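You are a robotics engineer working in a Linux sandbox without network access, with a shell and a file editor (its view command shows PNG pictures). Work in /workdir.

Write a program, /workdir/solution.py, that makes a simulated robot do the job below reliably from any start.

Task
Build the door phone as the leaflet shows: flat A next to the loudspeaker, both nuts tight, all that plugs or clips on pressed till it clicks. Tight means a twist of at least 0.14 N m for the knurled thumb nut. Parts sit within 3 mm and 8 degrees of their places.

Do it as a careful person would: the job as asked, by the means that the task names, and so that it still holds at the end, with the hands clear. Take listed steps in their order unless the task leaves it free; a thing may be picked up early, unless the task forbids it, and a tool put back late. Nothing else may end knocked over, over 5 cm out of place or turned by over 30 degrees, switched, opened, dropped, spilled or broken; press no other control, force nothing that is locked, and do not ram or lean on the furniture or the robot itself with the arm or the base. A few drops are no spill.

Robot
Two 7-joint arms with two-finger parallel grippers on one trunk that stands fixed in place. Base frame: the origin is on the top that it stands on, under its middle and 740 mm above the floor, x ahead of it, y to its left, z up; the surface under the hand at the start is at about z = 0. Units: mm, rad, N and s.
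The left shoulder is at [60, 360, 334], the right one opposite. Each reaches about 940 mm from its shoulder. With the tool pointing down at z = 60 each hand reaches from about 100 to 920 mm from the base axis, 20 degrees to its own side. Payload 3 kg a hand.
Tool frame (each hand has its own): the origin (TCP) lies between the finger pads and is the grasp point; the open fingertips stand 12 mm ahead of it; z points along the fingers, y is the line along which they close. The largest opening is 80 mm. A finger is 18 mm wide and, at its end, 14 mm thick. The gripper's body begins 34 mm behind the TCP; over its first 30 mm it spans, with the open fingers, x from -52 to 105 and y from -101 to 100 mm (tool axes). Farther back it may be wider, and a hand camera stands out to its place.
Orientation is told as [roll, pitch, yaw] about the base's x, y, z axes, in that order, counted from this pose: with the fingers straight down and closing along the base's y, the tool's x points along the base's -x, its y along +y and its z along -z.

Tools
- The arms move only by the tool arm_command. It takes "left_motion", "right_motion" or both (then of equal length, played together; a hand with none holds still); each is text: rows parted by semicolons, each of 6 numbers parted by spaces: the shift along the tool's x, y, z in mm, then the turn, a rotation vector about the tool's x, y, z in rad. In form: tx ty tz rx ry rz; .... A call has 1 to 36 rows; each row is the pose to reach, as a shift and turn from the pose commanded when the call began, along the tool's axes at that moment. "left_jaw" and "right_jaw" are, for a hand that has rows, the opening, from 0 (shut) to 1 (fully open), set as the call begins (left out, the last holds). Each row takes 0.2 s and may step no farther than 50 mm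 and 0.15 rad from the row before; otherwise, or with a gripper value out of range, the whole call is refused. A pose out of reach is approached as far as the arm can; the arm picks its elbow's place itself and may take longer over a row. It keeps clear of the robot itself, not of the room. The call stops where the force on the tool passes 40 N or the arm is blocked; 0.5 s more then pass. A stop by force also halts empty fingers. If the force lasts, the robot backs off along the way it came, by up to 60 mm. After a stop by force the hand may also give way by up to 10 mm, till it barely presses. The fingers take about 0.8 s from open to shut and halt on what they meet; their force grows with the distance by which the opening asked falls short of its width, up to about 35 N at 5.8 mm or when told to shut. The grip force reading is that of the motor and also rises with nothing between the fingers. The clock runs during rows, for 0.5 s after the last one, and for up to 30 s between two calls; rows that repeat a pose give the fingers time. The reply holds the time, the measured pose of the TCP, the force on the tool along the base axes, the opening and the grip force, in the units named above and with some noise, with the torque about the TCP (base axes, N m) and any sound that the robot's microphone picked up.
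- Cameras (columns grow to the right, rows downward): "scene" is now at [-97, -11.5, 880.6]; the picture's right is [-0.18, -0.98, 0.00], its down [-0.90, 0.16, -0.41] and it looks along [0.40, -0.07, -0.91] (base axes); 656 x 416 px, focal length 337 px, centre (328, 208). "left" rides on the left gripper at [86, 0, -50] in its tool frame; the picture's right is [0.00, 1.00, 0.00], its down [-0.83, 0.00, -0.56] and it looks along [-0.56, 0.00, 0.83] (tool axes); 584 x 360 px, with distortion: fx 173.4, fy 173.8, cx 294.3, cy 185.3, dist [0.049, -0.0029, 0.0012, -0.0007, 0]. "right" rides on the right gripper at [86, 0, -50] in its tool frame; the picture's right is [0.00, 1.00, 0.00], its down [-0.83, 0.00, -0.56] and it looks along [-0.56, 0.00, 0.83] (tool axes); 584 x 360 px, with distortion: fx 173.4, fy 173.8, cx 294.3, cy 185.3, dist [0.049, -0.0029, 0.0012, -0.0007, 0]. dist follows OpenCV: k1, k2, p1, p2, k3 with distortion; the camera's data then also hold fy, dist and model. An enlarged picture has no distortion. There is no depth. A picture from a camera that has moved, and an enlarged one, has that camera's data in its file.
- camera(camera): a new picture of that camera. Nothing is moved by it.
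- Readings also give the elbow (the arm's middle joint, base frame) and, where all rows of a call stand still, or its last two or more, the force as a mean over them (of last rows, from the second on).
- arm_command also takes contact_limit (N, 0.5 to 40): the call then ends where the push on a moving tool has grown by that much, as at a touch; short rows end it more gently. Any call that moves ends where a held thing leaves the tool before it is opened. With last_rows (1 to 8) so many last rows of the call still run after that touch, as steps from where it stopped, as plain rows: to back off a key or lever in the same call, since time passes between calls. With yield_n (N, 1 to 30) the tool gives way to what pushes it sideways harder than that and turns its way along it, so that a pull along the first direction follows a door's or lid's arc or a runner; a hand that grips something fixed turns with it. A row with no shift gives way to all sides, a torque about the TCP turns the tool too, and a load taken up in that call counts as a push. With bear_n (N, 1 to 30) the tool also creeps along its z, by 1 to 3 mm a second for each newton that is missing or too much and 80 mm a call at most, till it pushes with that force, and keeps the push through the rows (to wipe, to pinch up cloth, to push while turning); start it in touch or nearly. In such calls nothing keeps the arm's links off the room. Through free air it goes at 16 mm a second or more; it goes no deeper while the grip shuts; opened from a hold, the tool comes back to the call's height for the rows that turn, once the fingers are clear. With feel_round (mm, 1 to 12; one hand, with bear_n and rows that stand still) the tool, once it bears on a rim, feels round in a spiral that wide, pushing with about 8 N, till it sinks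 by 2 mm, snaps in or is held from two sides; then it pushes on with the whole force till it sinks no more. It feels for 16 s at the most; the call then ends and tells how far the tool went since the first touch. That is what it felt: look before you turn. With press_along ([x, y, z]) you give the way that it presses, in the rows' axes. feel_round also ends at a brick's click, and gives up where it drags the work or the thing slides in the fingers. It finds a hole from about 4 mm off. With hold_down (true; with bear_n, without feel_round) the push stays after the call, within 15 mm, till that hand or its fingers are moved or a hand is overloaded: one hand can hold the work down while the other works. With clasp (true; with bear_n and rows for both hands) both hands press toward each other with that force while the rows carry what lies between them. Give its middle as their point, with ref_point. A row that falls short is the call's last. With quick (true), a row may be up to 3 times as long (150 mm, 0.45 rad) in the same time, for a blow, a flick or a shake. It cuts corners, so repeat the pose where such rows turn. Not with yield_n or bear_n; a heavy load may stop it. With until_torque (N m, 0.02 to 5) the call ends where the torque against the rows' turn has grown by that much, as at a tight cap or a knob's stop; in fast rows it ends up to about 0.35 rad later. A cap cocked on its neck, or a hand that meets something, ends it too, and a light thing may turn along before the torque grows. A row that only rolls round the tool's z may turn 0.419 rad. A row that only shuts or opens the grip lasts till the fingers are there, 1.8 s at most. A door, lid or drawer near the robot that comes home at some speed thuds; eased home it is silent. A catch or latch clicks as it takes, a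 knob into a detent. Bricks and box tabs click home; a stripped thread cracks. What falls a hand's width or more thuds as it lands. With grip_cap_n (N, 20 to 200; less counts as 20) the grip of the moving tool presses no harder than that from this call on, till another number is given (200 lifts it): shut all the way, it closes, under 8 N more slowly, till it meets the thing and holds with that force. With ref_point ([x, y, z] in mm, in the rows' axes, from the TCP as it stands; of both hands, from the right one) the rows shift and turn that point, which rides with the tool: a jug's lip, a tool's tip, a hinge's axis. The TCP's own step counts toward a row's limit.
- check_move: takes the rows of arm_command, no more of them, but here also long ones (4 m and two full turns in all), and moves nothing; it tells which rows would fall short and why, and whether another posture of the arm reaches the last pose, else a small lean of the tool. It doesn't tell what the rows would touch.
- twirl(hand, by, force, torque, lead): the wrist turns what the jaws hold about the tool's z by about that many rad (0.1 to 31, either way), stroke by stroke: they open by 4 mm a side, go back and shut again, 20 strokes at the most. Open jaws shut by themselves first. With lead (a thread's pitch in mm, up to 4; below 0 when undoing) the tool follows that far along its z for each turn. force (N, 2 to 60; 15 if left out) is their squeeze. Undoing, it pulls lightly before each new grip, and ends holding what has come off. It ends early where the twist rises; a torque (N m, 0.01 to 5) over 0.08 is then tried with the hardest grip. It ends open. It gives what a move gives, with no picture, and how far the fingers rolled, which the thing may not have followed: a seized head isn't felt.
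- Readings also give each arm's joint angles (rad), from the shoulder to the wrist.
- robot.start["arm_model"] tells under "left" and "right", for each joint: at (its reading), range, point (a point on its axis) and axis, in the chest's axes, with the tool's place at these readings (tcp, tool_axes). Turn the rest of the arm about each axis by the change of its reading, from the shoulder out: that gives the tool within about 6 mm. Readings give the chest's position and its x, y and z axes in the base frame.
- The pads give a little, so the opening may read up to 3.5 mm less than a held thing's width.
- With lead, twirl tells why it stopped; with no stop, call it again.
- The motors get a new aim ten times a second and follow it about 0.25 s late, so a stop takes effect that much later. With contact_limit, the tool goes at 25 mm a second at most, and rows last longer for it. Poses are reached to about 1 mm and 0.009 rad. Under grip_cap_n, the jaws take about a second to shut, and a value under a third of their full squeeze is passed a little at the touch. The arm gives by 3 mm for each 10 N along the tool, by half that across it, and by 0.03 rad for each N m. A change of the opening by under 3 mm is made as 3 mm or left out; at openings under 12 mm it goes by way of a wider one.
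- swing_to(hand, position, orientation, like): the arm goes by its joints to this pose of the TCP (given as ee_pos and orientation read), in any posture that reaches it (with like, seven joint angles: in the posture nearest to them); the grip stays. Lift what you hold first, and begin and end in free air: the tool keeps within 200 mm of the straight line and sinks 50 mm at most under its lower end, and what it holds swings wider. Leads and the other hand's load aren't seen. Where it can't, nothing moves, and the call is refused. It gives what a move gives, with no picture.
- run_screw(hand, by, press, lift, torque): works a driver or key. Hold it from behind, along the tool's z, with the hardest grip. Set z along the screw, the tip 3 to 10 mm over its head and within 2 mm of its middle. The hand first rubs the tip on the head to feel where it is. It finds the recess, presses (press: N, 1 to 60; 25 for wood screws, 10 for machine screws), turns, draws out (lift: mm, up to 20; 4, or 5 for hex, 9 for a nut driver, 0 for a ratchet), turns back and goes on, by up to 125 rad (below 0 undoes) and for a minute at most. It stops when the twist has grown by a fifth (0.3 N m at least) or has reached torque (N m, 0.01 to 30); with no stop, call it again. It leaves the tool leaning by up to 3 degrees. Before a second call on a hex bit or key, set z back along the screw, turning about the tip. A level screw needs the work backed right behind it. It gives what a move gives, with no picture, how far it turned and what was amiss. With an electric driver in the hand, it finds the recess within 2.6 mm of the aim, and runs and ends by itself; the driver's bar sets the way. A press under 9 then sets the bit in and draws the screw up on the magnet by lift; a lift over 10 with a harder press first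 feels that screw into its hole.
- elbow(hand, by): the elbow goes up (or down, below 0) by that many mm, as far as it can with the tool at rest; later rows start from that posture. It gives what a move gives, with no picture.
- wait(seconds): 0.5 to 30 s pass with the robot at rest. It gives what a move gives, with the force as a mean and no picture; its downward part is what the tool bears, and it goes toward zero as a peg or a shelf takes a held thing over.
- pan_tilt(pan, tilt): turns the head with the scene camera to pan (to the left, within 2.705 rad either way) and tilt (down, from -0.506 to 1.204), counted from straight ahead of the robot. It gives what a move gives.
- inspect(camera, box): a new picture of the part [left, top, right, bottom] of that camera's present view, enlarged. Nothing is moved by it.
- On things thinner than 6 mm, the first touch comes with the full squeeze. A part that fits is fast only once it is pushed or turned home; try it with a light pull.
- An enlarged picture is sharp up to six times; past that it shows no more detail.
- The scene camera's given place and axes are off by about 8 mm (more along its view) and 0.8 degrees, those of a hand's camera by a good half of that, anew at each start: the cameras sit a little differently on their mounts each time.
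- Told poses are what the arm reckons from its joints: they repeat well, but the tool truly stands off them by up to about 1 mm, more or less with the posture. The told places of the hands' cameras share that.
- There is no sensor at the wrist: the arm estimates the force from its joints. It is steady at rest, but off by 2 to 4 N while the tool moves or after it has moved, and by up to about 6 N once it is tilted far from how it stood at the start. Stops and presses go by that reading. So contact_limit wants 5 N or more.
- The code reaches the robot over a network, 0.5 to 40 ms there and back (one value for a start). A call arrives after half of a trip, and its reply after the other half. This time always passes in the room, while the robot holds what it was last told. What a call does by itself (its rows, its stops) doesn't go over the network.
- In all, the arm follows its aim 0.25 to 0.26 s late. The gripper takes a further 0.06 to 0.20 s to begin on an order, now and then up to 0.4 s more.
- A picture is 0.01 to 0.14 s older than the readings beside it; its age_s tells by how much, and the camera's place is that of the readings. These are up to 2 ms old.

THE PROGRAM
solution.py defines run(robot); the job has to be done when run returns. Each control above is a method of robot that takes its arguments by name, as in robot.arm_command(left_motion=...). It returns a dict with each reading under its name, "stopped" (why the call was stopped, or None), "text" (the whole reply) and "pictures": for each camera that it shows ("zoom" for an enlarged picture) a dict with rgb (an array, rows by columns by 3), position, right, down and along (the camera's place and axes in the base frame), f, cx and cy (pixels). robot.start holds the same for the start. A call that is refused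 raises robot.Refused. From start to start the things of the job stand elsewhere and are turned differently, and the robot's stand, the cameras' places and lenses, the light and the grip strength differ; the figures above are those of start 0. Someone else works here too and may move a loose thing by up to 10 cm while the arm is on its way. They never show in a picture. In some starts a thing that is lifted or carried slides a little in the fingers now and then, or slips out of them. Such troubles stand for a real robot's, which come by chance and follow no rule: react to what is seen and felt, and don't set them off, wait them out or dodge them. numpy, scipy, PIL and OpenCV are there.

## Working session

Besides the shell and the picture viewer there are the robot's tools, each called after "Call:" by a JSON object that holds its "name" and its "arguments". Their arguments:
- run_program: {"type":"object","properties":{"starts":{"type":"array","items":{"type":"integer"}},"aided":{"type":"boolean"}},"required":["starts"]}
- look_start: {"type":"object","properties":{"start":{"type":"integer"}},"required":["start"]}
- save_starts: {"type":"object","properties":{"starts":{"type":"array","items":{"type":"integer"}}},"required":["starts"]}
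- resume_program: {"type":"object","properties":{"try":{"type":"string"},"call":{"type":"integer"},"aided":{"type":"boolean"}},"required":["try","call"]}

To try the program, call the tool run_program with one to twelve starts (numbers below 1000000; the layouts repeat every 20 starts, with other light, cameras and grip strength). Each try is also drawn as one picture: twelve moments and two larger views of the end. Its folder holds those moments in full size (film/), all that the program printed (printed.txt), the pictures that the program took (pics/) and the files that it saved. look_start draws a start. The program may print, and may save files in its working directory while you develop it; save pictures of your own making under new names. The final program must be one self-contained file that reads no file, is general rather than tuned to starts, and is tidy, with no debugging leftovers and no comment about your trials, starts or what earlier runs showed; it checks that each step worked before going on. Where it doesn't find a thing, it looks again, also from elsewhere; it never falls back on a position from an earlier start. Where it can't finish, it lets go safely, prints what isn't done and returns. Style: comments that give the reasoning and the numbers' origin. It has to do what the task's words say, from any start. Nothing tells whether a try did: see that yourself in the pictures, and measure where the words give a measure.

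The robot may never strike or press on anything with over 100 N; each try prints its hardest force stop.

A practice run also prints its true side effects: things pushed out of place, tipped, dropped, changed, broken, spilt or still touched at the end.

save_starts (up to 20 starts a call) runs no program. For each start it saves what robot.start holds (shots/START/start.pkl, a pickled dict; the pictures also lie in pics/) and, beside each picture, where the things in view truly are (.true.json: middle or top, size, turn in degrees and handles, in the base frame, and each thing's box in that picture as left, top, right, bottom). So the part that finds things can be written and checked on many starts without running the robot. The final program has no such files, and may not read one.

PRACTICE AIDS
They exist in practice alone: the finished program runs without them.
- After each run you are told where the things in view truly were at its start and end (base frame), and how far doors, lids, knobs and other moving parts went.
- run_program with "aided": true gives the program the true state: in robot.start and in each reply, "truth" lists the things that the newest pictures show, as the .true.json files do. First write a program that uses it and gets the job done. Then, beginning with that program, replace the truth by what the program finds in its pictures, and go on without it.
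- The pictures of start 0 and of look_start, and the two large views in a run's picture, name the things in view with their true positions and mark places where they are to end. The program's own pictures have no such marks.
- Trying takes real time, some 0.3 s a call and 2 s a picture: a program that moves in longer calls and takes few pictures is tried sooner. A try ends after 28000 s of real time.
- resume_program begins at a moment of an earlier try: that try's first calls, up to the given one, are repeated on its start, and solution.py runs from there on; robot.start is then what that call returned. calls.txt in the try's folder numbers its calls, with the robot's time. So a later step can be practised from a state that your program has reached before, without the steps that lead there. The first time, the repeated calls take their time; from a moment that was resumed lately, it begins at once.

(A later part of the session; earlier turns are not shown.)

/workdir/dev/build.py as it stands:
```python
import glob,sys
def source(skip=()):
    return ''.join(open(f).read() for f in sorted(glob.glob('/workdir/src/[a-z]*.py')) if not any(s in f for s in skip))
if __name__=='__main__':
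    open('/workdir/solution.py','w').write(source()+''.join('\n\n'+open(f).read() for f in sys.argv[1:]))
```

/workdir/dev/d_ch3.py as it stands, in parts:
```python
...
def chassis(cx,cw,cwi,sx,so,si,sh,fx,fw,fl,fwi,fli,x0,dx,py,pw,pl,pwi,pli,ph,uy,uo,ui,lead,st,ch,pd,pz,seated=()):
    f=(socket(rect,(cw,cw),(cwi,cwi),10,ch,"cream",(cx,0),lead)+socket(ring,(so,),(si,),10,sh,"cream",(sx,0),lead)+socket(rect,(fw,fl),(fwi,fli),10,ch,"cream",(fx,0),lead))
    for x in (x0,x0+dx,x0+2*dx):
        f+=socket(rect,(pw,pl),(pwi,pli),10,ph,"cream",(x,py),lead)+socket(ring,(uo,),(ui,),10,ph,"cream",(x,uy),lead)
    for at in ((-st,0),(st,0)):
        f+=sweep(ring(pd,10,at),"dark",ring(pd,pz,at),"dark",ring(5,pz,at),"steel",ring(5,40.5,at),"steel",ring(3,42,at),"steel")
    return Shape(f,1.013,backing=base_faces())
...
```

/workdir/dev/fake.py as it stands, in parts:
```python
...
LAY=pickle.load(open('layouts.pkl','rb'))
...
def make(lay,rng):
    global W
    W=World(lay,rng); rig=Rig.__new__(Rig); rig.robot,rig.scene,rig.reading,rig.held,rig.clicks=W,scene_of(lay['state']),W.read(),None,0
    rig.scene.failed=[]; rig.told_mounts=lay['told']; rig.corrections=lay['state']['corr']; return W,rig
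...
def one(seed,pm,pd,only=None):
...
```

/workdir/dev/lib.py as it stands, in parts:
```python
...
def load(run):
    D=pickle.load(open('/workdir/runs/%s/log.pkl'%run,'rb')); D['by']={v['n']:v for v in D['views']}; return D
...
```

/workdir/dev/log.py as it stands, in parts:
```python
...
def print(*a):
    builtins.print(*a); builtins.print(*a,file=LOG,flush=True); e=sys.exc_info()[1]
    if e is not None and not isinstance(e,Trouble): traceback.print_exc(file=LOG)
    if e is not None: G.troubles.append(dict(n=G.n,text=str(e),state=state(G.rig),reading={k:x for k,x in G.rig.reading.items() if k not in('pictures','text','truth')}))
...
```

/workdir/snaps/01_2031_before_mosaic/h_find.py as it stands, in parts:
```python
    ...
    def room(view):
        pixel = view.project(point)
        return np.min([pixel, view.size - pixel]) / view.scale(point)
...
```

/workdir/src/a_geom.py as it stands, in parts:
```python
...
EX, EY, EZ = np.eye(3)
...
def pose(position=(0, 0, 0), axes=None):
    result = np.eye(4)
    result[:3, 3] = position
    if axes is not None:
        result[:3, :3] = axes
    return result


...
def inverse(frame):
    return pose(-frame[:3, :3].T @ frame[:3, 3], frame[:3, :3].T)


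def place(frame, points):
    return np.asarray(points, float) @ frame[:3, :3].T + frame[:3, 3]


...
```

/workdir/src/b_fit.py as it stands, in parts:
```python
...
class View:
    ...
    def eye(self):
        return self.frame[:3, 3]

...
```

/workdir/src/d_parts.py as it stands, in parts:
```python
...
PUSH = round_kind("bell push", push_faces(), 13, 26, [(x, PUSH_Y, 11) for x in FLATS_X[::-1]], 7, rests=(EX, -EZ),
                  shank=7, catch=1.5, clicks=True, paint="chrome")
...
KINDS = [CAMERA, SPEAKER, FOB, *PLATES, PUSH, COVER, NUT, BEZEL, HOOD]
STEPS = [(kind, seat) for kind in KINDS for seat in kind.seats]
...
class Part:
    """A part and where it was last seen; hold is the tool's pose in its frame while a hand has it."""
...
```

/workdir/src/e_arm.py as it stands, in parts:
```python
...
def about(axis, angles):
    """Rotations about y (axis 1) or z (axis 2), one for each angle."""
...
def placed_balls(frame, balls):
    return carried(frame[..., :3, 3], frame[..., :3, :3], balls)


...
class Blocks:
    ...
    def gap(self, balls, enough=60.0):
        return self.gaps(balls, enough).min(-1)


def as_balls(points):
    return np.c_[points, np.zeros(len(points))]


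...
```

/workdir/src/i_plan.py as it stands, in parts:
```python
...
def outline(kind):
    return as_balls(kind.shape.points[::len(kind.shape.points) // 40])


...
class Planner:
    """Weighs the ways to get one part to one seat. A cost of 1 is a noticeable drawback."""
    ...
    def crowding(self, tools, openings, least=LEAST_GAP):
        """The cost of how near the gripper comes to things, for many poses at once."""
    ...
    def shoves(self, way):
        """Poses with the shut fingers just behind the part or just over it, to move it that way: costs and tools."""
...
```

```bash
cd /workdir/dev && cat fake.py && (OPENBLAS_NUM_THREADS=1 timeout 500 python3 fake.py 123 124 .6 .3 v 2>&1 | tail -60)
```

```text
# kinematic stand-in for the robot: fake.py SEED0 SEED1 P_MOVE P_DROP [v]
import lib as L
from lib import *
import copy,os,types
RUNS={0:'032_start0',1:'032_start1',2:'032_start2',3:'040_start103',4:'037_start44',5:'038_start45',6:'040_start106',7:'040_start107',8:'040_start108',9:'040_start109',10:'040_start110',11:'037_start51',12:'037_start52',13:'037_start53',14:'038_start54',15:'038_start55',16:'038_start56',17:'038_start57',18:'038_start58',19:'038_start59'}
if not os.path.exists('layouts.pkl'):
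    out={}
    for k,r in RUNS.items():
        D=load(r); n=min(D['states']); v=[v for v in D['views'] if v['n']<=n][-1]
        out[k]=dict(state=D['states'][n],reading=v['reading'],told=D['told'])
    pickle.dump(out,open('layouts.pkl','wb'))
LAY=pickle.load(open('layouts.pkl','rb'))
V=False
def say(*a):
    W.trace.append('%4d '%W.calls+' '.join(str(x) for x in a))
    if V: print(W.trace[-1],flush=True)
class Ref(Exception): pass
def fk(h,q): return arm_balls(h,q)[3]
class World:
    Refused=Ref
    def __init__(s,lay,rng):
        s.rng=rng; s.sc=scene_of(lay['state']); s.q={h:np.array(lay['reading'][h+'_joint angles']) for h in HANDS}; s.open={h:80. for h in HANDS}
        s.held={}; s.calls=0; s.trace=[]; s.knocks=[]; s.expect=None; s.drop=None; s.push=None; s.shoving=False; s.swings=0
    def read(s,stopped=None,text=''):
        r=dict(stopped=stopped,text=text,time_s=0)
        for h in HANDS:
            T=fk(h,s.q[h])[0]; r[h+'_ee_pos']=T[:3,3].tolist(); r[h+'_orientation']=Rotation.from_matrix(T[:3,:3]@DOWN).as_euler('xyz').tolist()
            r[h+'_joint angles']=s.q[h].tolist(); r[h+'_gripper_width']=s.open[h]; r[h+'_wrist_force']=[0,0,0]
        return r
    def balls(s,h,q):
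        b,T,own=body_gaps(h,q); B=[b[:,:-2],placed_balls(T,finger_balls(s.open[h]))]
        if h in s.held: p,hold=s.held[h]; B.append(placed_balls(T@inverse(hold),outline(p.kind)+[0,0,0,-1.5]))
        return np.concatenate(B,1),b,T,own
    def maybe_drop(s,h):
        if s.drop is not None and h in s.held and len(s.held)==1:
            s.drop-=1
            if s.drop<0:
                s.drop=None; p,_=s.held.pop(h); s.open[h]=0; T=fk(h,s.q[h])[0]
                s.scatter(p,T[:3,3],0.7*min(T[2,3],250)); say('DROP',p.kind.name,T[:3,3].round(),'->',p.middle.round()); return True
    def fits(s,p,F):
        o=placed_balls(F,outline(p.kind)); lv=s.sc.level(o[:,:3])
        return (Blocks(s.sc.blocks(without=p)).gap(o+[0,0,1,0])>0.3 and np.hypot(o[:,0]-60,np.abs(o[:,1])-360).min()>76 and np.hypot(o[:,0],o[:,1]).min()>55
                and -95<o[:,0].min() and o[:,0].max()<690 and np.abs(o[:,1]).max()<600 and not s.sc.over_phone(o[:,:3].mean(0)))
    def scatter(s,p,at,sd):
        for k in range(999):
            up=p.kind.rests[s.rng.integers(len(p.kind.rests))]; xy=np.r_[at[:2]+s.rng.normal(0,sd*.7+k/5,2),0]
            F=shifted(grounded(p.kind,turn(EZ*s.rng.uniform(0,6.3))@shortest_turn(up,EZ)),xy+[0,0,s.sc.level(xy)])
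            if s.fits(p,F): break
        p.frame=F; s.sc.loose.append(p)
    def disturb(s,p):
        a=s.rng.uniform(0,6.3); d=np.array([np.cos(a),np.sin(a),0]); F0=p.frame; low=place(F0,p.kind.shape.corners)[:,2].min(); best=F0; m0=p.middle
        for t in np.arange(2,s.rng.uniform(30,100),2):
            F=shifted(F0,t*d)
            # off the board's edge it drops to the table once it is clear
            o=place(F,p.kind.shape.corners)
            if low>5 and not s.sc.level(o).any(): F=shifted(F,-low*EZ)
            if not s.fits(p,shifted(F,8*EZ*(t<30))): break
            if s.fits(p,F) and (s.sc.level(place(F,p.kind.shape.middle))>0)==(place(F,p.kind.shape.corners)[:,2].min()>5): best=F
        p.frame=best; say('MOVED',p.kind.name,m0.round(),'->',p.middle.round())
    def swing_to(s,hand,position,orientation,like):
        s.calls+=1; h=hand; path=np.linspace(s.q[h],like,20); B,b,T,own=s.balls(h,path); oa=ball_gap(b,obstacle(OTHER[h],s.q[OTHER[h]]))
        P=T[:,:3,3]; off=np.linalg.norm(P-np.linspace(P[0],P[-1],20),axis=1).max()
        if own.min()<20 or oa.min()<30 or off>200 or P[:,2].min()<min(P[0,2],P[-1,2])-50: raise Ref('no way there')
        s.swings+=1
        if s.push is not None: s.disturb(s.push); s.push=None
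        if s.drop==0: s.q[h]=path[s.rng.integers(20)]
        if s.maybe_drop(h): return s.read('left the tool')
        g=Blocks(s.sc.blocks()).gap(B).min()
        if g<5: s.knocks.append(('swing',round(g))); say('KNOCK swing',g)
        s.q[h]=np.array(like); return s.read()
    def ik(s,h,T):
        q=s.q[h].copy()
        Q=postures(h,T,200); Q=Q[np.abs(Q-q).max(1)<.7]
        if len(Q):
            c=((Q-q)**2).sum(1)+.05*Q[:,2]**2+.05*Q[:,4]**2; Q=Q[np.argsort(c)[:40:2]]; Q=Q[body_gaps(h,Q)[2]>-4]
            if len(Q): return Q[0]
        for _ in range(6):
            F=fk(h,q+1e-4*np.eye(8,7)); w=np.r_[1,1,1,200,200,200]; e=step_between(F[7],T)*w
            if np.abs(e).max()<.05: break
            R=inverse(F[7])@F[:7]; J=np.c_[R[:,:3,3],R[:,2,1],R[:,0,2],R[:,1,0]].T/1e-4*w[:,None]
            q=np.clip(q+J.T@np.linalg.solve(J@J.T+np.eye(6),e),LOWEST,HIGHEST)
        if np.abs(e).max()<.5 and np.abs(q-s.q[h]).max()<.7 and body_gaps(h,q)[2][0]>-4: return q
    def arm_command(s,contact_limit=None,bear_n=None,**a):
        s.calls+=1; h='left' if 'left_motion' in a else 'right'; base=fk(h,s.q[h])[0]
        if h+'_jaw' in a:
            want=80*a[h+'_jaw']
            if want==0 and s.expect: p,w,hold=s.expect; s.expect=None; s.open[h]=w-1.2; s.held[h]=p,hold(base); s.sc.loose=[x for x in s.sc.loose if x is not p]
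            else:
                s.open[h]=want
                if h in s.held and want>0:
                    p,hold=s.held.pop(h)
                    if not s.held:
                        p.frame=base@inverse(hold); s.sc.loose.append(p); s.released=p
        rows=np.array([[float(x) for x in r.split()] for r in a[h+'_motion'].split(';')])
        if not rows.any(): return s.read()
        assert len(rows)<=36
        if bear_n:
            d=(nudged(base,rows[-1])-base)[:3,3]*[1,1,0]; p=min(s.sc.loose,key=lambda p:Blocks(placed_blocks(p.frame,p.kind.blocks)).gap(as_balls([base[:3,3]]),200))
            p.frame=shifted(p.frame,d*.45); rows[:,2]=0; say('drag',d.round())
        for k,row in enumerate(rows):
            before=fk(h,s.q[h])[0]; q=s.ik(h,nudged(base,row))
            if q is None: say('short',h,before[:3,3].round(),s.q[h].round(2)); return s.read()
            B,b,T,own=s.balls(h,np.array([s.q[h],q]))
            if len(s.held)<2 and ball_gap(b[1],obstacle(OTHER[h],s.q[OTHER[h]]))<min(-25,ball_gap(b[0],obstacle(OTHER[h],s.q[OTHER[h]]))): say('short: other arm'); return s.read()
            if s.shoving and contact_limit==LIGHT_PUSH:
                for p in s.sc.loose:
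                    own_b=Blocks(placed_blocks(p.frame,p.kind.blocks)); G=own_b.gaps(B[1]); j=G.argmin()
                    if G[j]<0.2:
                        step=T[1,:3,3]-before[:3,3]; c=B[1,j]-np.r_[step,0]
                        n=-unit(np.array([(own_b.gaps((c+np.r_[e,0])[None])-own_b.gaps((c-np.r_[e,0])[None]))[0] for e in (.3*EX,.3*EY,0*EZ)]))
                        n=unit(n+.5*unit(step)); F=p.frame
                        for _ in range(40):
                            F=shifted(F,.3*n)
                            if Blocks(placed_blocks(F,p.kind.blocks)).gap(B[1])>.2: break
                        if not s.fits(p,shifted(F,2*EZ)): return s.read('touch')
                        p.frame=F
            gaps=Blocks(s.sc.blocks()).gap(B)
            if gaps[1]<-.6 and gaps[1]<gaps[0]-.01:
                if contact_limit is None: s.knocks.append(('rows',round(float(gaps[1]),1))); say('KNOCK rows',gaps,T[1,:3,3].round())
                else: say('touch',gaps.round(1),T[1,:3,3].round())
                return s.read('touch')
            s.q[h]=q
        if s.maybe_drop(h): return s.read('left the tool')
        return s.read()
class FV:
    def __init__(s,rig,camera,point,half): s.frame=rig.tool(camera)@rig.camera_mount(camera); s.eye=s.frame[:3,3]; s.screens=[]; s.point=point; s.half=half
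    def explain(s,*a): pass
Rig.view=lambda rig,c,p,h:FV(rig,c,p,h)
def noisy(F,sd=.3): return shifted(F,W.rng.normal(0,sd,3)*[1,1,.5])
def true_of(part,within):
    c=[p for p in W.sc.loose if p.kind is part.kind and np.linalg.norm((p.middle-part.middle)[:2])<within]
    return min(c,key=lambda p:np.linalg.norm(p.middle-part.middle)) if c else None
def f_look_at(rig,hand,part,afresh):
    t=true_of(part,20)
    if t is None: return False
    part.frame,part.score=spun_toward(part.kind,noisy(t.frame),part.frame[:3,0]),.7; return True
def f_search(scene,views,wanted,centre,reach,known,mistaken=(),least=0,anywhere=False):
    out=[]; wanted=list(wanted)
    for p in W.sc.loose:
        if p.kind in wanted and (np.abs(p.middle-centre)[:2]<np.array(reach)//36*36+18).all() and not any(k.kind is p.kind and np.linalg.norm(k.middle-p.middle)<12 for k in known):
            wanted.remove(p.kind); out.append(Part(p.kind,noisy(p.frame,1),.6))
    return out
def f_survey_view(rig,hand,offset):
    middle=place(rig.scene.chassis,[-190*HANDS[hand],40,-BOARD_TOP])+[*offset,0]; axes=turn(EY*0.35)@DOWN
    rig.travel(hand,pose(middle+[0,45*HANDS[hand],400]-axes@rig.camera_mount(hand)[:3,3],axes)); return None
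def f_measure_hold(rig,view):
    p=rig.held; T=rig.tool(p.hand); t,hold=W.held[p.hand]
    p.frame=shifted(T@inverse(hold),T[:3,:3]@(W.rng.normal(0,.3,3)*[1,.3,1])); p.hold=inverse(p.frame)@T
_close=L.close_on
def f_close(rig,part,pick):
    t=W.held[OTHER[pick.hand]][0] if OTHER[pick.hand] in W.held else true_of(part,3)
    F=part.frame@pick.spin
    if t: W.expect=t,pick.width,lambda T:pose((inverse(F)@T)[:3,3]+W.rng.normal(0,.4,3)@(pick.hold[:3,:3]*[1,0,1]).T,pick.hold[:3,:3])
    try: _close(rig,part,pick)
    finally: W.expect=None
    say('gripped',pick.hand,'lean %d/%d'%(np.degrees(lean(rig.tool(pick.hand))),np.degrees(lean(pick.hold))),'open +%.1f'%(pick.opening-pick.width))
def f_insert(rig,home):
    h=rig.held.hand; q=W.ik(h,home)
    if q is None: say('no insert'); return False
    W.q[h]=q; rig.reading=W.read(); rig.clicks+=1; W.drop=None; return True
def f_tighten(rig,hand,seat):
    rig.grip(hand,28); rig.slide(hand,backed_off(rig.tool(hand),STANDOFF)); return True
def f_sits(rig,hand,part,seat):
    W.sc.loose.remove(W.released); W.sc.seated+=((part.kind,seat),); return True
_set=L.set_down
def f_set(rig,planner,frame):
    say('set_down',frame[:3,3].round()); _set(rig,planner,frame); p=W.released; k,up=nearest_rest(p.kind,p.frame)
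    if up@p.frame[2,:3]<.97: W.sc.loose.remove(p); W.scatter(p,p.middle,15); say('toppled')
    else: p.frame=shifted(p.frame,EZ*(W.sc.level(p.middle)-place(p.frame,p.kind.shape.corners)[:,2].min()))
_room=L.make_room
def f_room(rig,planner):
    m=planner.part.middle; t=true_of(planner.part,20); W.shoving=True; say('make_room',m.round())
    try: _room(rig,planner)
    finally: W.shoving=False; say('  now',t.middle.round() if t else None)
def traced(name):
    f=getattr(L,name)
    def g(*a,**k): say(name); return f(*a,**k)
    setattr(L,name,g)
for n in ('take','hand_over','seat_part','hunt'): traced(n)
_round=Passage.roundabout
def f_round(self):
    t=time.time(); r=_round(self); say('ROUNDABOUT',r and len(r),'%.1fs'%(time.time()-t)); return r
Passage.roundabout=f_round
L.look_at,L.search,L.survey_view,L.measure_hold,L.close_on,L.insert,L.tighten,L.sits_right,L.set_down,L.make_room=f_look_at,f_search,f_survey_view,f_measure_hold,f_close,f_insert,f_tighten,f_sits,f_set,f_room
L.measure_chassis=lambda rig,view:None
L.best_placings=lambda shape,view,frames,*a:[(1,frames[0])]
L.fit_edges=lambda shape,start,*a:types.SimpleNamespace(frame=start,found=1)
L.print=lambda *a:say('TROUBLE',*a)
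def make(lay,rng):
    global W
    W=World(lay,rng); rig=Rig.__new__(Rig); rig.robot,rig.scene,rig.reading,rig.held,rig.clicks=W,scene_of(lay['state']),W.read(),None,0
    rig.scene.failed=[]; rig.told_mounts=lay['told']; rig.corrections=lay['state']['corr']; return W,rig
def cheat(rig,kind,seat):
    for p,_ in W.held.values(): W.sc.loose.append(p) if p not in W.sc.loose else 0
    W.held={}; rig.held=None; W.sc.loose.remove(getattr(W,'target',None) if getattr(W,'target',None) in W.sc.loose else W.sc.lying(kind)[-1]); W.sc.seated+=((kind,seat),)
    rig.scene.seated=W.sc.seated; rig.scene.loose=[Part(p.kind,p.frame,.7) for p in W.sc.loose]; rig.scene.lost_at=None
    for h in HANDS: W.q[h]=best_posture(h,PARKED[h],Blocks([TABLE]),TRUNK[:1])[1]
    rig.reading=W.read()
def step(rig,kind,seat,tag):
    n0=len(W.trace); c0=W.calls; t0=time.time(); k0=len(W.knocks); say('=====',kind.name); ok=True
    try: L.build_in(rig,kind,seat)
    except Trouble as t: ok=False
    T=W.trace[n0:]; tr=[l for l in T if 'TROUBLE' in l and 'seemed' not in l and 'slipped' not in l]
    if not ok or len(tr)>1 or W.calls-c0>130 or len(W.knocks)>k0:
        print(tag,kind.name,'ok' if ok else 'FAIL','calls',W.calls-c0,'%ds'%(time.time()-t0),W.knocks[k0:][:3],[l[5:] for l in T if 'MOVED' in l or 'DROP' in l],sorted(set(l.split(': ',1)[1][:48] for l in tr))[:4],flush=True)
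    return ok
def one(seed,pm,pd,only=None):
    W,rig=make(LAY[seed%20],np.random.default_rng(seed)); t0=time.time(); fails=0
    for k,(kind,seat) in enumerate(STEPS):
        if not W.sc.lying(kind): continue
        W.rng=rng=np.random.default_rng([seed,k]); W.push=W.drop=None
        W.target=(true_of(rig.scene.lying(kind)[-1],20) if rig.scene.lying(kind) else None) or W.sc.lying(kind)[-1]
        if only is not None and k!=only: cheat(rig,kind,seat); continue
        u=rng.random()
        if u<pm: W.push=W.target
        elif u<pm+pd: W.drop=rng.integers(5)
        if not step(rig,kind,seat,'%d/%d'%(seed,k)): cheat(rig,kind,seat); fails+=1
    if only is None:
        try: L.clear_hands(rig)
        except Trouble as t: print(seed,'clear',t)
    print('seed',seed,'fails',fails,'calls',W.calls,'swings',W.swings,'round',sum('ROUNDABOUT' in l for l in W.trace),'shoves',sum('make_room' in l for l in W.trace),'%ds'%(time.time()-t0),flush=True)
if __name__=='__main__':
    a=sys.argv; V='v' in a[5:]; only=next((int(x) for x in a[5:] if x.isdigit()),None)
    for seed in range(int(a[1]),int(a[2])): one(seed,float(a[3]),float(a[4]),only)
 457 take
 459 make_room [ 388. -108.   15.]
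 459   now [ 388. -108.   15.]
 459 TROUBLE bell push: the bell push can't be shoved either
 459 hunt
 461 take
 463 make_room [ 388. -107.   16.]
 463   now [ 388. -108.   15.]
 463 TROUBLE bell push: the bell push can't be shoved either
 463 hunt
 465 take
 467 make_room [ 388. -108.   15.]
 467   now [ 388. -108.   15.]
 467 TROUBLE bell push: the bell push can't be shoved either
123/8 bell push FAIL calls 143 32s [] ['MOVED bell push [ 388. -108.   15.] -> [ 388. -108.   15.]'] ["the bell push can't be shoved either"]
 467 ===== cover
 467 take
 473 gripped left lean 0/0 open +12.0
 475 seat_part
 480 ===== thumb nut
 480 take
 487 gripped left lean 0/0 open +12.0
 489 seat_part
 491 DROP thumb nut [ 369. -123.  175.] -> [375. -85.  19.]
 491 TROUBLE thumb nut: the thumb nut slipped out of the fingers
 491 take
 497 gripped left lean 0/0 open +12.0
 499 seat_part
 506 ===== thumb nut
 506 hunt
 508 take
 515 gripped right lean 0/90 open +12.0
 517 hand_over
 524 gripped left lean 27/0 open +10.0
 526 seat_part
 528 DROP thumb nut [ 303. -183.  152.] -> [ 222. -205.   16.]
 528 TROUBLE thumb nut: the thumb nut slipped out of the fingers
 528 hunt
 529 take
 536 gripped right lean 30/150 open +12.0
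 538 hand_over
 546 gripped left lean 84/0 open +10.0
 548 seat_part
 556 ===== lens bezel
 556 take
 558 MOVED lens bezel [ 361. -478.    6.] -> [ 358. -444.    6.]
 560 TROUBLE lens bezel: the lens bezel isn't where it seemed to be
 560 hunt
 562 take
 571 gripped left lean 30/29 open +12.0
 573 seat_part
 580 ===== rain hood
 580 take
 582 MOVED rain hood [435. 206.  35.] -> [423. 118.  35.]
 583 TROUBLE rain hood: the rain hood isn't where it seemed to be
 583 hunt
 584 take
 589 gripped right lean 0/0 open +12.0
 591 seat_part
seed 123 fails 1 calls 601 swings 154 round 0 shoves 25 116s
```

```bash
cd /workdir/dev && cat > t26.py <<'EOF'
import fake as F
from fake import *
F.V=False
seed=123
W,rig=F.make(F.LAY[seed%20],np.random.default_rng(seed))
saved=[]
_sh=Planner.shoving
def sh(self):
    r=_sh(self)
    if r[0]==np.inf:
        pickle.dump(dict(loose=[(p.kind.name,p.frame) for p in self.scene.loose],k=self.scene.loose.index(self.part),seated=len(self.scene.seated)),open('/tmp/s123.pkl','wb'))
        print('\n'.join(F.W.trace[-60:])); sys.exit()
    return r
Planner.shoving=sh
F.one(seed,.6,.3)
EOF
OPENBLAS_NUM_THREADS=1 timeout 500 python3 t26.py; cat lib.py | head -60
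```

```text
  48 take
  50 MOVED fob reader [192. 107.  12.] -> [192. 107.  12.]
  55 gripped right lean 10/44 open +12.0
  57 seat_part
  64 ===== name plate A
  64 take
  66 MOVED name plate A [ 302. -347.   22.] -> [ 308. -332.   22.]
  74 gripped left lean 0/0 open +12.0
  76 seat_part
  83 ===== name plate B
  83 take
  86 MOVED name plate B [ 252. -409.   22.] -> [ 227. -498.   13.]
  92 TROUBLE name plate B: the name plate B isn't where it seemed to be
  92 hunt
  98 take
 107 gripped right lean 44/44 open +12.0
 109 seat_part
 116 ===== name plate C
 116 take
 118 MOVED name plate C [ 330. -240.   22.] -> [ 319. -231.   22.]
 124 gripped left lean 0/0 open +12.0
 126 seat_part
 133 ===== bell push
 133 take
 135 MOVED bell push [ 369. -128.   15.] -> [ 388. -108.   15.]
 136 TROUBLE bell push: the bell push isn't where it seemed to be
 136 take
 143 gripped left lean 0/90 open +12.0
 145 set_down [ 394. -281.   23.]
 151 take
 158 gripped left lean 0/90 open +12.0
 160 set_down [391. 109.  25.]
 166 take
 173 gripped left lean 0/90 open +12.0
 175 set_down [ 390. -280.   25.]
 181 take
 188 gripped left lean 0/90 open +12.0
 190 set_down [391. 110.  25.]
 196 take
 203 gripped left lean 0/90 open +12.0
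 205 set_down [ 389. -281.   25.]
 211 take
 218 gripped left lean 0/90 open +12.0
 220 set_down [391. 109.  26.]
 226 hunt
 230 take
 242 gripped right lean 45/134 open +12.0
 244 hand_over
 252 gripped left lean 82/0 open +10.0
 254 seat_part
 262 ===== bell push
 262 take
 264 MOVED bell push [ 388. -108.   15.] -> [ 388. -108.   15.]
 265 make_room [ 388. -108.   15.]
 265 take
 272 gripped left lean 0/0 open +12.0
 274   now [ 388. -108.   15.]
 274 set_down [390. -11.  43.]
 280 take
 283 make_room [ 388. -107.   15.]
import sys,pickle,glob,time; sys.path.insert(0,'/workdir/dev')
import build
exec(build.source(),globals())
def told(p):
    U,_,V=np.linalg.svd(np.c_[p['right'],p['down'],p['along']]); return pose(p['position'],U@V)
def tool_of(r,h): return pose(r[h+'_ee_pos'],Rotation.from_euler('xyz',r[h+'_orientation']).as_matrix()@DOWN)
def draw(view,items,s=2,g=1.4):
    im=cv2.resize(np.clip(255*(view.rgb[...,::-1]/255)**(1/g),0,255).astype(np.uint8),None,fx=s,fy=s,interpolation=cv2.INTER_CUBIC)
    for shape,frame in items:
        i=shape.visible_edges(place(inverse(frame),view.eye)); P=place(frame,shape.points[i]); P=P[view.clear(P)]
        for u,v in (view.project(P)+.5)*s-.5: cv2.circle(im,(int(u*16),int(v*16)),8,(255,0,255),-1,cv2.LINE_AA,4)
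    return im
def sheet(ims,cols,w=584,out='/workdir/v/a.png',rot=True):
    ims=[cv2.resize(i[::-1,::-1] if rot else i,(w,int(w*i.shape[0]/i.shape[1]) if i.shape[0]==i.shape[1] else int(w*360/584)),interpolation=cv2.INTER_AREA) for i in ims]
    while len(ims)%cols: ims.append(ims[0]*0)
    cv2.imwrite(out,np.vstack([np.hstack(ims[k:k+cols]) for k in range(0,len(ims),cols)]))
YAW=lambda d: turn(EZ*np.radians(d))
SURVEYS={int(f.split('start')[1].split('/')[0]):f for f in glob.glob('/workdir/runs/00[78]_start*/survey.pkl')}
np.set_printoptions(precision=2,suppress=True,linewidth=170)
def load(run):
    D=pickle.load(open('/workdir/runs/%s/log.pkl'%run,'rb')); D['by']={v['n']:v for v in D['views']}; return D
def view_of(v):
    P=dict(v['picture']); P['rgb']=cv2.imdecode(P['rgb'],1); w=View(P,v['frame']); r=v['reading']
    if v['camera'] in HANDS:
        w.rgb*=v['state'].get('gains',{}).get(v['camera'],v.get('gain',1))
        t=tool_of(r,v['camera']); w.screens=[(finger_shape(r[h+'_gripper_width']),tool_of(r,h)) for h in HANDS if np.linalg.norm(tool_of(r,h)[:3,3]-t[:3,3])<150]
    return w
def part_of(p): return None if p is None else Part(**dict(p,kind=KINDS[p['kind']]))
def scene_of(d):
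    s=Scene(); s.chassis,s.leaflet,s.loose,s.seated=d['chassis'],d['leaflet'],[part_of(p) for p in d['loose']],tuple((KINDS[k],x) for k,x in d['seated']); s.failed=[f for f in d['failed'] if len(f)==2]; return s
class FakeRig(Rig):
    def __init__(self,d,reading):
        self.scene=scene_of(d); self.reading=reading; self.held=part_of(d['held']); self.corrections=d['corr']
```

```bash
cd /workdir && cat src/d_parts.py
```

```text
# ---------------------------------------------------------------------------
# The parts: their bulk, where they can be gripped, and where they belong
# ---------------------------------------------------------------------------


def block(size, low, high, at=(0, 0)):
    """A box, or with one size a cylinder, as (frame, size, is round)."""
    return pose([*at, (low + high) / 2]), (size[0], size[-1], high - low), len(size) == 1


def placed_blocks(frame, blocks):
    return [(frame @ own, size, is_round) for own, size, is_round in blocks]


@dataclass(eq=False)
class Kind:
    """One kind of part.

    grips: (block, axis) for each pair of faces that the jaws can take.
    rests: the part's directions that point up when it lies still on a level top, the usual one first.
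    seats: where its foot ends up, in the chassis' frame.
    entry: how far it goes in from the first possible touch.
    catch: from how far above its seat a light push no longer takes it down.
    symmetry: how often it looks the same in a full turn; 0 if it is round.
    """

    name: str
    shape: Shape
    blocks: list
    grips: list
    rests: list
    seats: list
    entry: float
    catch: float = 0.0
    symmetry: int = 1
    clicks: bool = False
    paint: str = "dark"


def round_kind(name, faces, diameter, height, seats, entry, rests=(EZ, -EZ), shank=0, **more):
    whole = block((diameter,), 0, height)
    return Kind(name, Shape(faces, 0.7), [whole], [(block((diameter,), shank, height), 1), (whole, 2)],
                rests, seats, entry, symmetry=0, **more)


def plate_kind(letter, colour, x):
    body, whole = block((14, 26), 7, 25), block((14, 26), 0, 25)
    return Kind(f"name plate {letter}", Shape(plate_faces(colour), 0.7), [whole],
                [(body, 1), (body, 0), (block((11, 23), 0, 25), 2)], (EZ, EX, EY, -EZ), [(x, PLATE_Y, 11)], 7,
                symmetry=2, paint=colour)


CAMERA_BODY, LENS, FOB_BODY = block((30, 30), 5, 17), block((14,), 17, 29), block((28, 40), 5, 19)
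HOOD_WALLS = [block((3, 65), 0, 52, (-31, 0))] + [
    block((length, 3), 0, height, (length / 2 - 32.5, y)) for y in (-31, 31) for length, height in ((45, 52), (65, 42))]

CAMERA = Kind("camera module", Shape(camera_faces(), 0.7), [block((30, 30), 0, 17), LENS],
              [(CAMERA_BODY, 1), (CAMERA_BODY, 0), (LENS, 1)], (EZ,), [(CAMERA_X, 0, 11)], 5, 3, clicks=True,
              paint="green")
SPEAKER = round_kind("loudspeaker", speaker_faces(), 36, 15, [(SPEAKER_X, 0, 10)], 5)
FOB = Kind("fob reader", Shape(fob_faces(), 0.7), [block((28, 40), 0, 19)],
           [(FOB_BODY, 1), (FOB_BODY, 0), (block((18, 26), 0, 19), 2)], (EZ, -EZ, EX, -EX), [(FOB_X, 0, 11)], 5,
           2, clicks=True, paint="blue")
PLATES = [plate_kind(*plate) for plate in zip("ABC", ("red", "yellow", "teal"), FLATS_X)]
# The push beside the fob reader goes in first, while the fingers still have room on its other side.
PUSH = round_kind("bell push", push_faces(), 13, 26, [(x, PUSH_Y, 11) for x in FLATS_X[::-1]], 7, rests=(EX, -EZ),
                  shank=7, catch=1.5, clicks=True, paint="chrome")
# The cover is taken at its middle, as the pads can't keep it level from elsewhere.
COVER = Kind("cover", Shape(cover_faces()), [block((276, 58), 0, 30)], [(block((14, 58), 0, 30), 1)], (EZ,),
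             [(0, 0, 4)], 20, paint="steel")
NUT = round_kind("thumb nut", nut_faces(), 20, 15, [(x, 0, 34) for x in (-STUD_X, STUD_X)], 8, (EZ, EX, -EZ),
                 catch=5)
BEZEL = round_kind("lens bezel", bezel_faces(), 26, 12, [(CAMERA_X, 0, 34)], 6, catch=3, clicks=True)
# The hood is taken over its centre of mass; pressed nearer its closed end, it tips instead of clicking.
HOOD = Kind("rain hood", Shape(hood_faces()), HOOD_WALLS,
            [(block((22, 65), 0, 52, (-11, 0)), 1), (block((3, 20), 0, 52, (-31, 0)), 0)], (EZ, EX, EY, -EY),
            [(-109, 0, 4)], 30, 25, clicks=True)

# In the order of the leaflet's steps.
KINDS = [CAMERA, SPEAKER, FOB, *PLATES, PUSH, COVER, NUT, BEZEL, HOOD]
STEPS = [(kind, seat) for kind in KINDS for seat in kind.seats]

FIXTURE = Shape(base_faces() + socket_faces() + nest_faces(), 2)
NEST_SHAPES = {at: Shape(socket(rect, outer, hole, 0, NEST_HEIGHT, "dark", at), 2) for outer, hole, at in NESTS}
LEAFLET = Shape(leaflet_faces(), 2)
CAPTION = Shape([(rect(144, 7, DECAL, (0, -70.5)), "white")], 2)  # the line of print on the board
# Board, nests and chassis in the chassis' frame; then the heap of cloth and the post beyond the board's TOP end.
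BENCH = ([block(BOARD_SIZE, -BOARD_TOP, 0, BOARD_MIDDLE), block(CRADLE, 0, 5), block((270, 52), 0, 10),
          block((27, 27), 0, 16, (CAMERA_X, 0)), block((43.4,), 0, 15, (SPEAKER_X, 0)),
          block((25, 33), 0, 16, (FOB_X, 0))]
         + [block(outer, 0, NEST_HEIGHT, at) for outer, _, at in NESTS]
         + [block((16, 46), 0, 18, (x, 0)) for x in FLATS_X]
         + [block((size,), 0, top, (x, 0)) for x in (-STUD_X, STUD_X) for size, top in ((9, 31), (5, 42))]
         + [block((230,), -BOARD_TOP, 70, (-489, 121)), block((170,), 0, 135, (-489, 121)),
            block((140,), 0, 900, (-710, 210))])
TABLE = block((4000, 4000), -100, 0)
LEAFLET_BLOCKS = placed_blocks(LEAFLET_SHEET, [block(LEAFLET_SIZE, -150, 0, (0, 155))])


@functools.lru_cache(maxsize=2)
def assembly(seated):
    """The chassis with these parts built in.

    The base's edges don't count, as it is dark on dark. Nor do those of the small parts, which have
    play, except when the cover is next: then they hide the sockets, and the cover has to pass over them.
    """
    faces, backing = socket_faces(), base_faces()
    cover_is_next = STEPS[len(seated):][:1] == [(COVER, COVER.seats[0])]
    for kind, seat in seated:
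        counted = faces if kind is COVER or cover_is_next else backing
        counted.extend((corners + seat, colour) for corners, colour in kind.shape.faces)
    return Shape(faces, backing=backing)


@dataclass(eq=False)
class Part:
    """A part and where it was last seen; hold is the tool's pose in its frame while a hand has it."""

    kind: Kind
    frame: np.ndarray
    score: float = 0.0
    hand: str = None
    hold: np.ndarray = None
    width: float = 0.0
    misses: int = 0  # grips that came to nothing
    made_way: bool = False  # it has been moved for the sake of another part

    @property
    def middle(self):
        return place(self.frame, self.kind.shape.middle)


class Scene:
    """Where everything is believed to be."""

    def __init__(self):
        self.chassis = self.leaflet = None
        self.loose = []  # parts that lie about
        self.seated = ()  # (kind, seat) of the parts that are built in
        self.lost_at = None  # where a part was last before it went missing
        self.failed = []  # (hand, tool pose) of the picks that came to nothing
        self.mistaken = []  # parts that weren't there when a hand came for them
        self.standpoints = itertools.cycle(((0, 0), (-70, 60), (60, -60)))  # so that each survey sees it differently

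    def lying(self, kind):
        return [part for part in self.loose if part.kind is kind]

    def lose(self, part):
        self.loose = [other for other in self.loose if other is not part]
        self.lost_at = part.middle

    def seat_frame(self, seat):
        return self.chassis @ pose(seat)

    def items(self, without=None):
        """(kind, frame) of all parts that aren't in a hand."""
        return ([(kind, self.seat_frame(seat)) for kind, seat in self.seated]
                + [(part.kind, part.frame) for part in self.loose if part is not without])

    def blocks(self, without=None):
        blocks = [TABLE]
        if self.chassis is not None:
            blocks += placed_blocks(self.chassis, BENCH)
        if self.leaflet is not None:
            blocks += placed_blocks(self.leaflet, LEAFLET_BLOCKS)
        for kind, frame in self.items(without):
            blocks += placed_blocks(frame, kind.blocks)
        return blocks

    def level(self, points, margin=0.0):
        """Height of the table, or of the board for places within that margin of it."""
        local = place(inverse(self.chassis), points)[..., :2] - BOARD_MIDDLE
        return BOARD_TOP * (np.abs(local) < np.divide(BOARD_SIZE, 2) + margin).all(-1)

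    def nests_under(self, point):
        local = place(inverse(self.chassis), point)[:2]
        return [(shape, self.chassis) for at, shape in NEST_SHAPES.items() if np.linalg.norm(local - at) < 8]

    def over_phone(self, point):
        return (np.abs(place(inverse(self.chassis), point)[:2]) < (142, 30)).all()

    def ground(self, point):
        """The place under a point where a thing would lie; on the phone that is the sockets or the cover."""
        phone = 34 if any(kind is COVER for kind, _ in self.seated) else 15
        return np.r_[point[:2], self.level(point) + phone * self.over_phone(point)]
```

```bash
cd /workdir/dev && cat > t27.py <<'EOF'
import fake as F
from fake import *
S=pickle.load(open('/tmp/s123.pkl','rb'))
W,rig=F.make(F.LAY[3],np.random.default_rng(1))
K={k.name:k for k in KINDS}
sc=rig.scene; sc.loose=[Part(K[n],f,.7) for n,f in S['loose']]; sc.seated=tuple(STEPS[:S['seated']]); part=sc.loose[S['k']]
print((inverse(sc.chassis)@part.frame).round(2))
for p in sc.loose: print(p.kind.name,place(inverse(sc.chassis),p.middle).round())
pl=Planner(rig,part,PUSH.seats[1])
points = placed_balls(part.frame, outline(PUSH))
for way in about(2, np.arange(16) * np.pi / 8) @ EX:
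    costs,tools=pl.shoves(way); out=[]
    for shift in np.outer((25, 50, 80), way):
        path = points + as_balls(np.outer([0.3, 0.6, 1], shift) + 3 * EZ)[:, None]
        c=sum(pl.crowding(tools + pose(share * shift) - np.eye(4), (0,)) for share in (0, 0.5, 1))
        out.append((round(pl.room.gap(path).min(),1),int(np.isfinite(c).sum())))
    print((way@sc.chassis[:3,:3]).round(2),len(tools),out)
EOF
OPENBLAS_NUM_THREADS=1 python3 t27.py; grep -n "CRADLE\|FLATS_X\|PUSH_Y\|PLATE_Y\|BOARD_\|NESTS" ../src/c_shapes.py | head -20
```

```text
[[ -0.    -0.32   0.95  24.6 ]
 [ -0.01  -0.95  -0.32 102.09]
 [  1.    -0.01   0.     6.22]
 [  0.     0.     0.     1.  ]]
lens bezel [407.  73.  -4.]
thumb nut [171. 146.   8.]
thumb nut [275. 104.   7.]
rain hood [-276.  145.   26.]
bell push [346.  29.   7.]
bell push [37. 98.  6.]
cover [-60. 100.  14.]
[-0.  1. -0.] 168 [(np.float64(-14.7), 0), (np.float64(-14.7), 0), (np.float64(-12.9), 0)]
[-0.39  0.92 -0.  ] 160 [(np.float64(-14.7), 0), (np.float64(-14.7), 0), (np.float64(-13.2), 0)]
[-0.71  0.71 -0.  ] 174 [(np.float64(-14.7), 0), (np.float64(-14.7), 0), (np.float64(-14.3), 0)]
[-0.92  0.38 -0.  ] 176 [(np.float64(-14.7), 0), (np.float64(-14.7), 0), (np.float64(-14.7), 0)]
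[-1. -0. -0.] 146 [(np.float64(-14.7), 0), (np.float64(-14.7), 0), (np.float64(-14.7), 0)]
[-0.92 -0.39 -0.  ] 178 [(np.float64(-14.7), 0), (np.float64(-14.7), 0), (np.float64(-14.7), 0)]
[-0.71 -0.71  0.  ] 176 [(np.float64(-14.7), 0), (np.float64(-14.7), 0), (np.float64(-14.0), 0)]
[-0.38 -0.92  0.  ] 148 [(np.float64(-14.7), 0), (np.float64(-14.6), 0), (np.float64(-12.4), 0)]
[ 0. -1.  0.] 168 [(np.float64(-14.7), 0), (np.float64(-14.6), 0), (np.float64(-10.6), 0)]
[ 0.39 -0.92  0.  ] 160 [(np.float64(-14.7), 0), (np.float64(-14.6), 0), (np.float64(-12.5), 0)]
[ 0.71 -0.71  0.  ] 174 [(np.float64(-14.7), 0), (np.float64(-14.7), 0), (np.float64(-14.0), 0)]
[ 0.92 -0.38  0.  ] 176 [(np.float64(-14.7), 0), (np.float64(-14.7), 0), (np.float64(-14.7), 0)]
[1. 0. 0.] 146 [(np.float64(-14.7), 0), (np.float64(-14.7), 0), (np.float64(-14.6), 0)]
[0.92 0.39 0.  ] 178 [(np.float64(-14.7), 0), (np.float64(-14.7), 0), (np.float64(-14.6), 0)]
[ 0.71  0.71 -0.  ] 176 [(np.float64(-14.7), 0), (np.float64(-14.7), 0), (np.float64(-13.9), 0)]
[ 0.38  0.92 -0.  ] 148 [(np.float64(-14.7), 0), (np.float64(-14.7), 0), (np.float64(-13.2), 0)]
9:CAMERA_X, SPEAKER_X, FLATS_X, FOB_X, STUD_X = -90, -48, (-8, 24, 56), 92, 122
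10:PLATE_Y, PUSH_Y = 9, -15.5
11:BOARD_SIZE, BOARD_TOP = (720, 270), 9.0
34:    for x in FLATS_X:
35:        faces += socket(rect, (16, 28), (11.6, 23.7), 10, 18, "cream", (x, PLATE_Y), 1)
36:        faces += socket(ring, (14.2,), (8.6,), 10, 18, "cream", (x, PUSH_Y), 1)
72:    for x in FLATS_X:
73:        holes += [rect(16, 28, top, (x, PLATE_Y)), ring(15, top, (x, PUSH_Y))]
103:NESTS = ([((30, 38), (19, 27), (-315, -20)), ((32, 32), (21, 21), (-250, -20))]
106:NEST_HEIGHT, CRADLE, BOARD_MIDDLE = 8, (297, 79), (0, 50)
110:    faces = socket(rect, CRADLE, (287, 69), 0, 4, "dark", (0, 0))
111:    for outer, hole, at in NESTS:
```

```bash
cd /workdir && cat src/f_rig.py && grep -n "outline(" src/*.py
```

```text
# ---------------------------------------------------------------------------
# Moving the robot and taking its pictures
# ---------------------------------------------------------------------------

SWING_HEIGHT = 150.0  # a swing may sink by 50 mm, and the tallest part is 61 mm high
HOVER, STANDOFF = 95.0, 45.0  # from where a hand takes its first and its last look before it grips
STIFFNESS = 3.3  # N for each mm that the arm gives along the tool
FAST, SLOW = 45.0, 3.0  # mm a row; a touch at the slow pace stays far under 100 N
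TOUCH = 7.0  # N; the force reading wanders by up to 4 N while the arm moves
PARKED = {hand: pose([360, 400 * side, 600], DOWN) for hand, side in HANDS.items()}


class Trouble(Exception):
    """A step didn't go as planned."""


class Refused(Trouble):
    """The robot turned a call down, and nothing moved."""


class Slipped(Trouble):
    """A part has fallen out of the fingers."""


class Cramped(Trouble):
    """The fingers have no room beside a part."""


def told_frame(picture):
    axes = np.c_[picture["right"], picture["down"], picture["along"]]
    return pose(picture["position"], Rotation.from_matrix(axes).as_matrix())


def backed_off(tool, distance):
    return shifted(tool, -distance * tool[:3, 2])


def raised(tool, height):
    """The tool drawn back along its fingers to at least that height."""
    return backed_off(tool, max(height - tool[2, 3], 0) / max(-tool[2, 2], 0.6))


class Rig:
    """The robot, with what it last read and what its hands hold."""

    def __init__(self, robot, scene):
        self.robot, self.scene, self.reading = robot, scene, robot.start
        self.held = None
        self.clicks = 0
        self.lenses = {name: robot.start["pictures"][name] for name in ("scene", *HANDS)}
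        self.told_mounts = {hand: inverse(self.tool(hand)) @ told_frame(self.lenses[hand]) for hand in HANDS}
        self.corrections = {hand: np.eye(4) for hand in HANDS}  # of the cameras' mounts, in the tool's frame
        self.gains = {hand: np.ones(3, np.float32) for hand in HANDS}  # of the cameras' red, green and blue

    def call(self, name, **arguments):
        try:
            reply = getattr(self.robot, name)(**arguments)
        except self.robot.Refused as refusal:
            raise Refused(f"the robot refused: {refusal}") from None
        if "left_ee_pos" in reply:
            self.reading = reply
        # A catch snaps as it takes and pops as it lets go.
        heard = "".join(line for line in reply["text"].splitlines() if line.startswith("heard"))
        self.clicks += heard.count("snap") - heard.count("pop")
        return reply

    def tool(self, hand):
        axes = Rotation.from_euler("xyz", self.reading[hand + "_orientation"]).as_matrix() @ DOWN
        return pose(self.reading[hand + "_ee_pos"], axes)

    def joints(self, hand):
        return np.array(self.reading[hand + "_joint angles"])

    def opening(self, hand):
        return self.reading[hand + "_gripper_width"]

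    def force(self, hand):
        return np.array(self.reading[hand + "_wrist_force"])

    def check_hold(self):
        part = self.held
        if part and self.opening(part.hand) < part.width - min(3, part.width / 2):
            self.held, part.frame = None, self.tool(part.hand) @ inverse(part.hold)
            self.scene.lose(part)
            raise Slipped(f"the {part.kind.name} slipped out of the fingers")

    def rows(self, hand, steps, opening=None, **options):
        if opening is not None:
            options[hand + "_jaw"] = float(np.clip(opening / FULL_OPENING, 0, 1))
        options[hand + "_motion"] = ";".join(" ".join(f"{x:.4f}" for x in step) for step in steps)
        reply = self.call("arm_command", **options)
        self.check_hold()
        return reply

    def grip(self, hand, opening):
        """Set the jaws and wait for them."""
        self.rows(hand, np.zeros((3, 6)), opening)

    def slide(self, hand, target, pace=FAST, **options):
        """Go straight toward a pose; tells whether a force stopped the hand on its way."""
        for _ in range(4):
            way = step_between(self.tool(hand), target)
            count = int(max(np.linalg.norm(way[:3]) / pace, np.linalg.norm(way[3:]) / 0.14)) + 1
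            reply = self.rows(hand, [way * (k + 1) / count for k in range(min(count, 36))], **options)
            if reply["stopped"] or count <= 36:
                break
        return bool(reply["stopped"])

    def move(self, hand, target, pace=FAST, **options):
        """Go straight to a pose through free air."""
        for allowed in (0.8, 4):
            if self.slide(hand, target, pace, **options):
                break
            if not differs(self.tool(hand), target, allowed, allowed / 80):
                return
        raise Trouble(f"the {hand} hand didn't get to {target[:3, 3].round()}")

    def feel(self, hand, target, limit=TOUCH):
        """Go slowly toward a pose; tells whether the hand touched something."""
        return self.slide(hand, target, SLOW, contact_limit=limit)

    def creep(self, hand, shift):
        step = np.r_[shift @ self.tool(hand)[:3, :3], 0, 0, 0]
        return self.rows(hand, [step / 2, step, step, step])

    def press(self, hand, free, force, home):
        """Push down in steps till that force is reached or something clicks; free is the force read before the touch."""
        clicks = self.clicks
        for _ in range(8):
            missing = force - (self.force(hand) - free)[2]
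            # Once the hand is well below where it should end, the part is sliding between the pads.
            if missing < 2 or self.clicks > clicks or self.tool(hand)[2, 3] < home[2, 3] - 2:
                return
            if self.creep(hand, -EZ * min(missing / (STIFFNESS + 0.5), 2.5))["stopped"]:
                return

    def ease_off(self, hand, free, direction, clearance=0.0):
        """Take back a push: after a touch the arm's aim lies deeper than the hand, by as much as the arm gives."""
        push = -(self.force(hand) - free) @ direction
        if push > 3 or clearance:
            self.creep(hand, -direction * (max(push, 0) / STIFFNESS + clearance))

    def posture(self, hand, tool, room, near=None, other=None):
        """(cost, joints) for a pose, with the other arm parked unless its joints are given."""
        other_arm = parked_balls(OTHER[hand]) if other is None else obstacle(OTHER[hand], other)
        return best_posture(hand, tool, room, other_arm, near)

    def load_balls(self, hand):
        """The fingers and what they hold, in the tool's frame."""
        balls = FINGER_BEADS
        if self.held and self.held.hand == hand:
            balls = np.vstack([balls, as_balls(place(inverse(self.held.hold), self.held.kind.shape.points[::20]))])
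        return balls

    def swing(self, hand, joints):
        """Go to a posture by the joints; tells whether the controller agreed to it."""
        tool = arm_balls(hand, joints)[3][0]
        angles = Rotation.from_matrix(tool[:3, :3] @ DOWN).as_euler("xyz")
        try:
            reply = self.call("swing_to", hand=hand, position=tool[:3, 3].tolist(), orientation=angles.tolist(),
                              like=joints.tolist())
        except Refused:
            return False
        self.check_hold()
        if reply["stopped"]:
            raise Trouble(f"the {hand} arm was stopped in a swing")
        return True

    def go_by_joints(self, hand, joints):
        """Swings keep a wider margin from the robot than rows do, so rows take over where a swing is refused."""
        start = self.joints(hand)
        for hop in np.linspace(start, joints, int(np.abs(joints - start).max() / 0.6) + 2)[1:]:
            if self.swing(hand, joints):
                return
            if not self.swing(hand, hop):
                self.move(hand, arm_balls(hand, hop)[3][0])

    def travel(self, hand, target, other=None):
        """Up, over by a swing of the joints, and down to a pose in free air."""
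        if other is None:
            self.park(OTHER[hand])
        self.swing_over(hand, target, other)

    def swing_over(self, hand, target, other):
        # Parts that weren't seen yet may stand anywhere on the table.
        room, above = Blocks(self.scene.blocks() + [block((4000, 4000), 0, 40)]), raised(target, SWING_HEIGHT)
        if self.tool(hand)[2, 3] < SWING_HEIGHT - 5:
            self.slide(hand, raised(self.tool(hand), SWING_HEIGHT))
        load, other_arm = self.load_balls(hand), obstacle(OTHER[hand], self.joints(OTHER[hand]))
        ends = [self.posture(hand, above, room, near, other)[1] for near in (None, self.joints(hand))]
        passages = [Passage(hand, self.joints(hand), end, load, room, other_arm) for end in ends if end is not None]
        route = next(filter(None, (passage.route(effort) for effort in range(4) for passage in passages)), None)
        if route is None:
            raise Trouble(f"the {hand} arm finds no way to {target[:3, 3].round()}")
        for joints in route:
            self.go_by_joints(hand, joints)
        if differs(self.tool(hand), target, 8, 0.04):
            self.move(hand, target)

    def park(self, hand):
        if np.linalg.norm(self.tool(hand)[:3, 3] - PARKED[hand][:3, 3]) > 10:
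            self.swing_over(hand, PARKED[hand], self.joints(OTHER[hand]))

    def camera_mount(self, hand):
        return self.corrections[hand] @ self.told_mounts[hand]

    def view(self, camera, point, half):
        """An enlarged picture that reaches so many mm above and below that point."""
        lens = self.lenses[camera]
        whole = View(lens, self.tool(camera) @ self.camera_mount(camera) if camera in HANDS else told_frame(lens))
        # Enlarging past six times shows no more.
        zoom = np.clip(whole.size[1] / (2 * half * whole.scale(point)), 1, 6)
        size = whole.size / zoom
        corner = np.clip(whole.project(point) - size / 2, 0, whole.size - size)
        box = np.round(np.r_[corner, corner + size]).astype(int).tolist()
        picture = self.call("inspect", camera=camera, box=box)["pictures"]["zoom"]
        if camera not in HANDS:
            return View(picture, told_frame(picture))
        tool = self.tool(camera)
        view = View(picture, tool @ self.corrections[camera] @ inverse(tool) @ told_frame(picture))
        view.rgb *= self.gains[camera]
        view.screens = [(finger_shape(self.opening(hand)), self.tool(hand)) for hand in HANDS
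                        if np.linalg.norm(self.tool(hand)[:3, 3] - tool[:3, 3]) < 150]
        return view


@functools.lru_cache(maxsize=None)
def parked_balls(hand):
    joints = best_posture(hand, PARKED[hand], Blocks([TABLE]), TRUNK[:1])[1]
    return obstacle(hand, joints)
src/c_shapes.py:16:    return sweep(colour, outline(*size, low, at), colour, outline(*size, high, at), colour)
src/c_shapes.py:21:    mouth = [outline(*np.add(inner, 2 * lead), top, at), colour] if lead else []
src/c_shapes.py:22:    return sweep(outline(*outer, floor, at), colour, outline(*outer, top, at), colour, *mouth,
src/c_shapes.py:23:                 outline(*inner, top - 1.2 * lead, at), colour, outline(*inner, floor, at))
src/i_plan.py:55:def outline(kind):
src/i_plan.py:174:        outlines = placed_balls(frames, outline(self.kind))
src/i_plan.py:234:        points = placed_balls(part.frame, outline(self.kind))
src/k_handle.py:88:        if other is not part and not other.made_way and own.gap(placed_balls(other.frame, outline(other.kind))) < 25:
```

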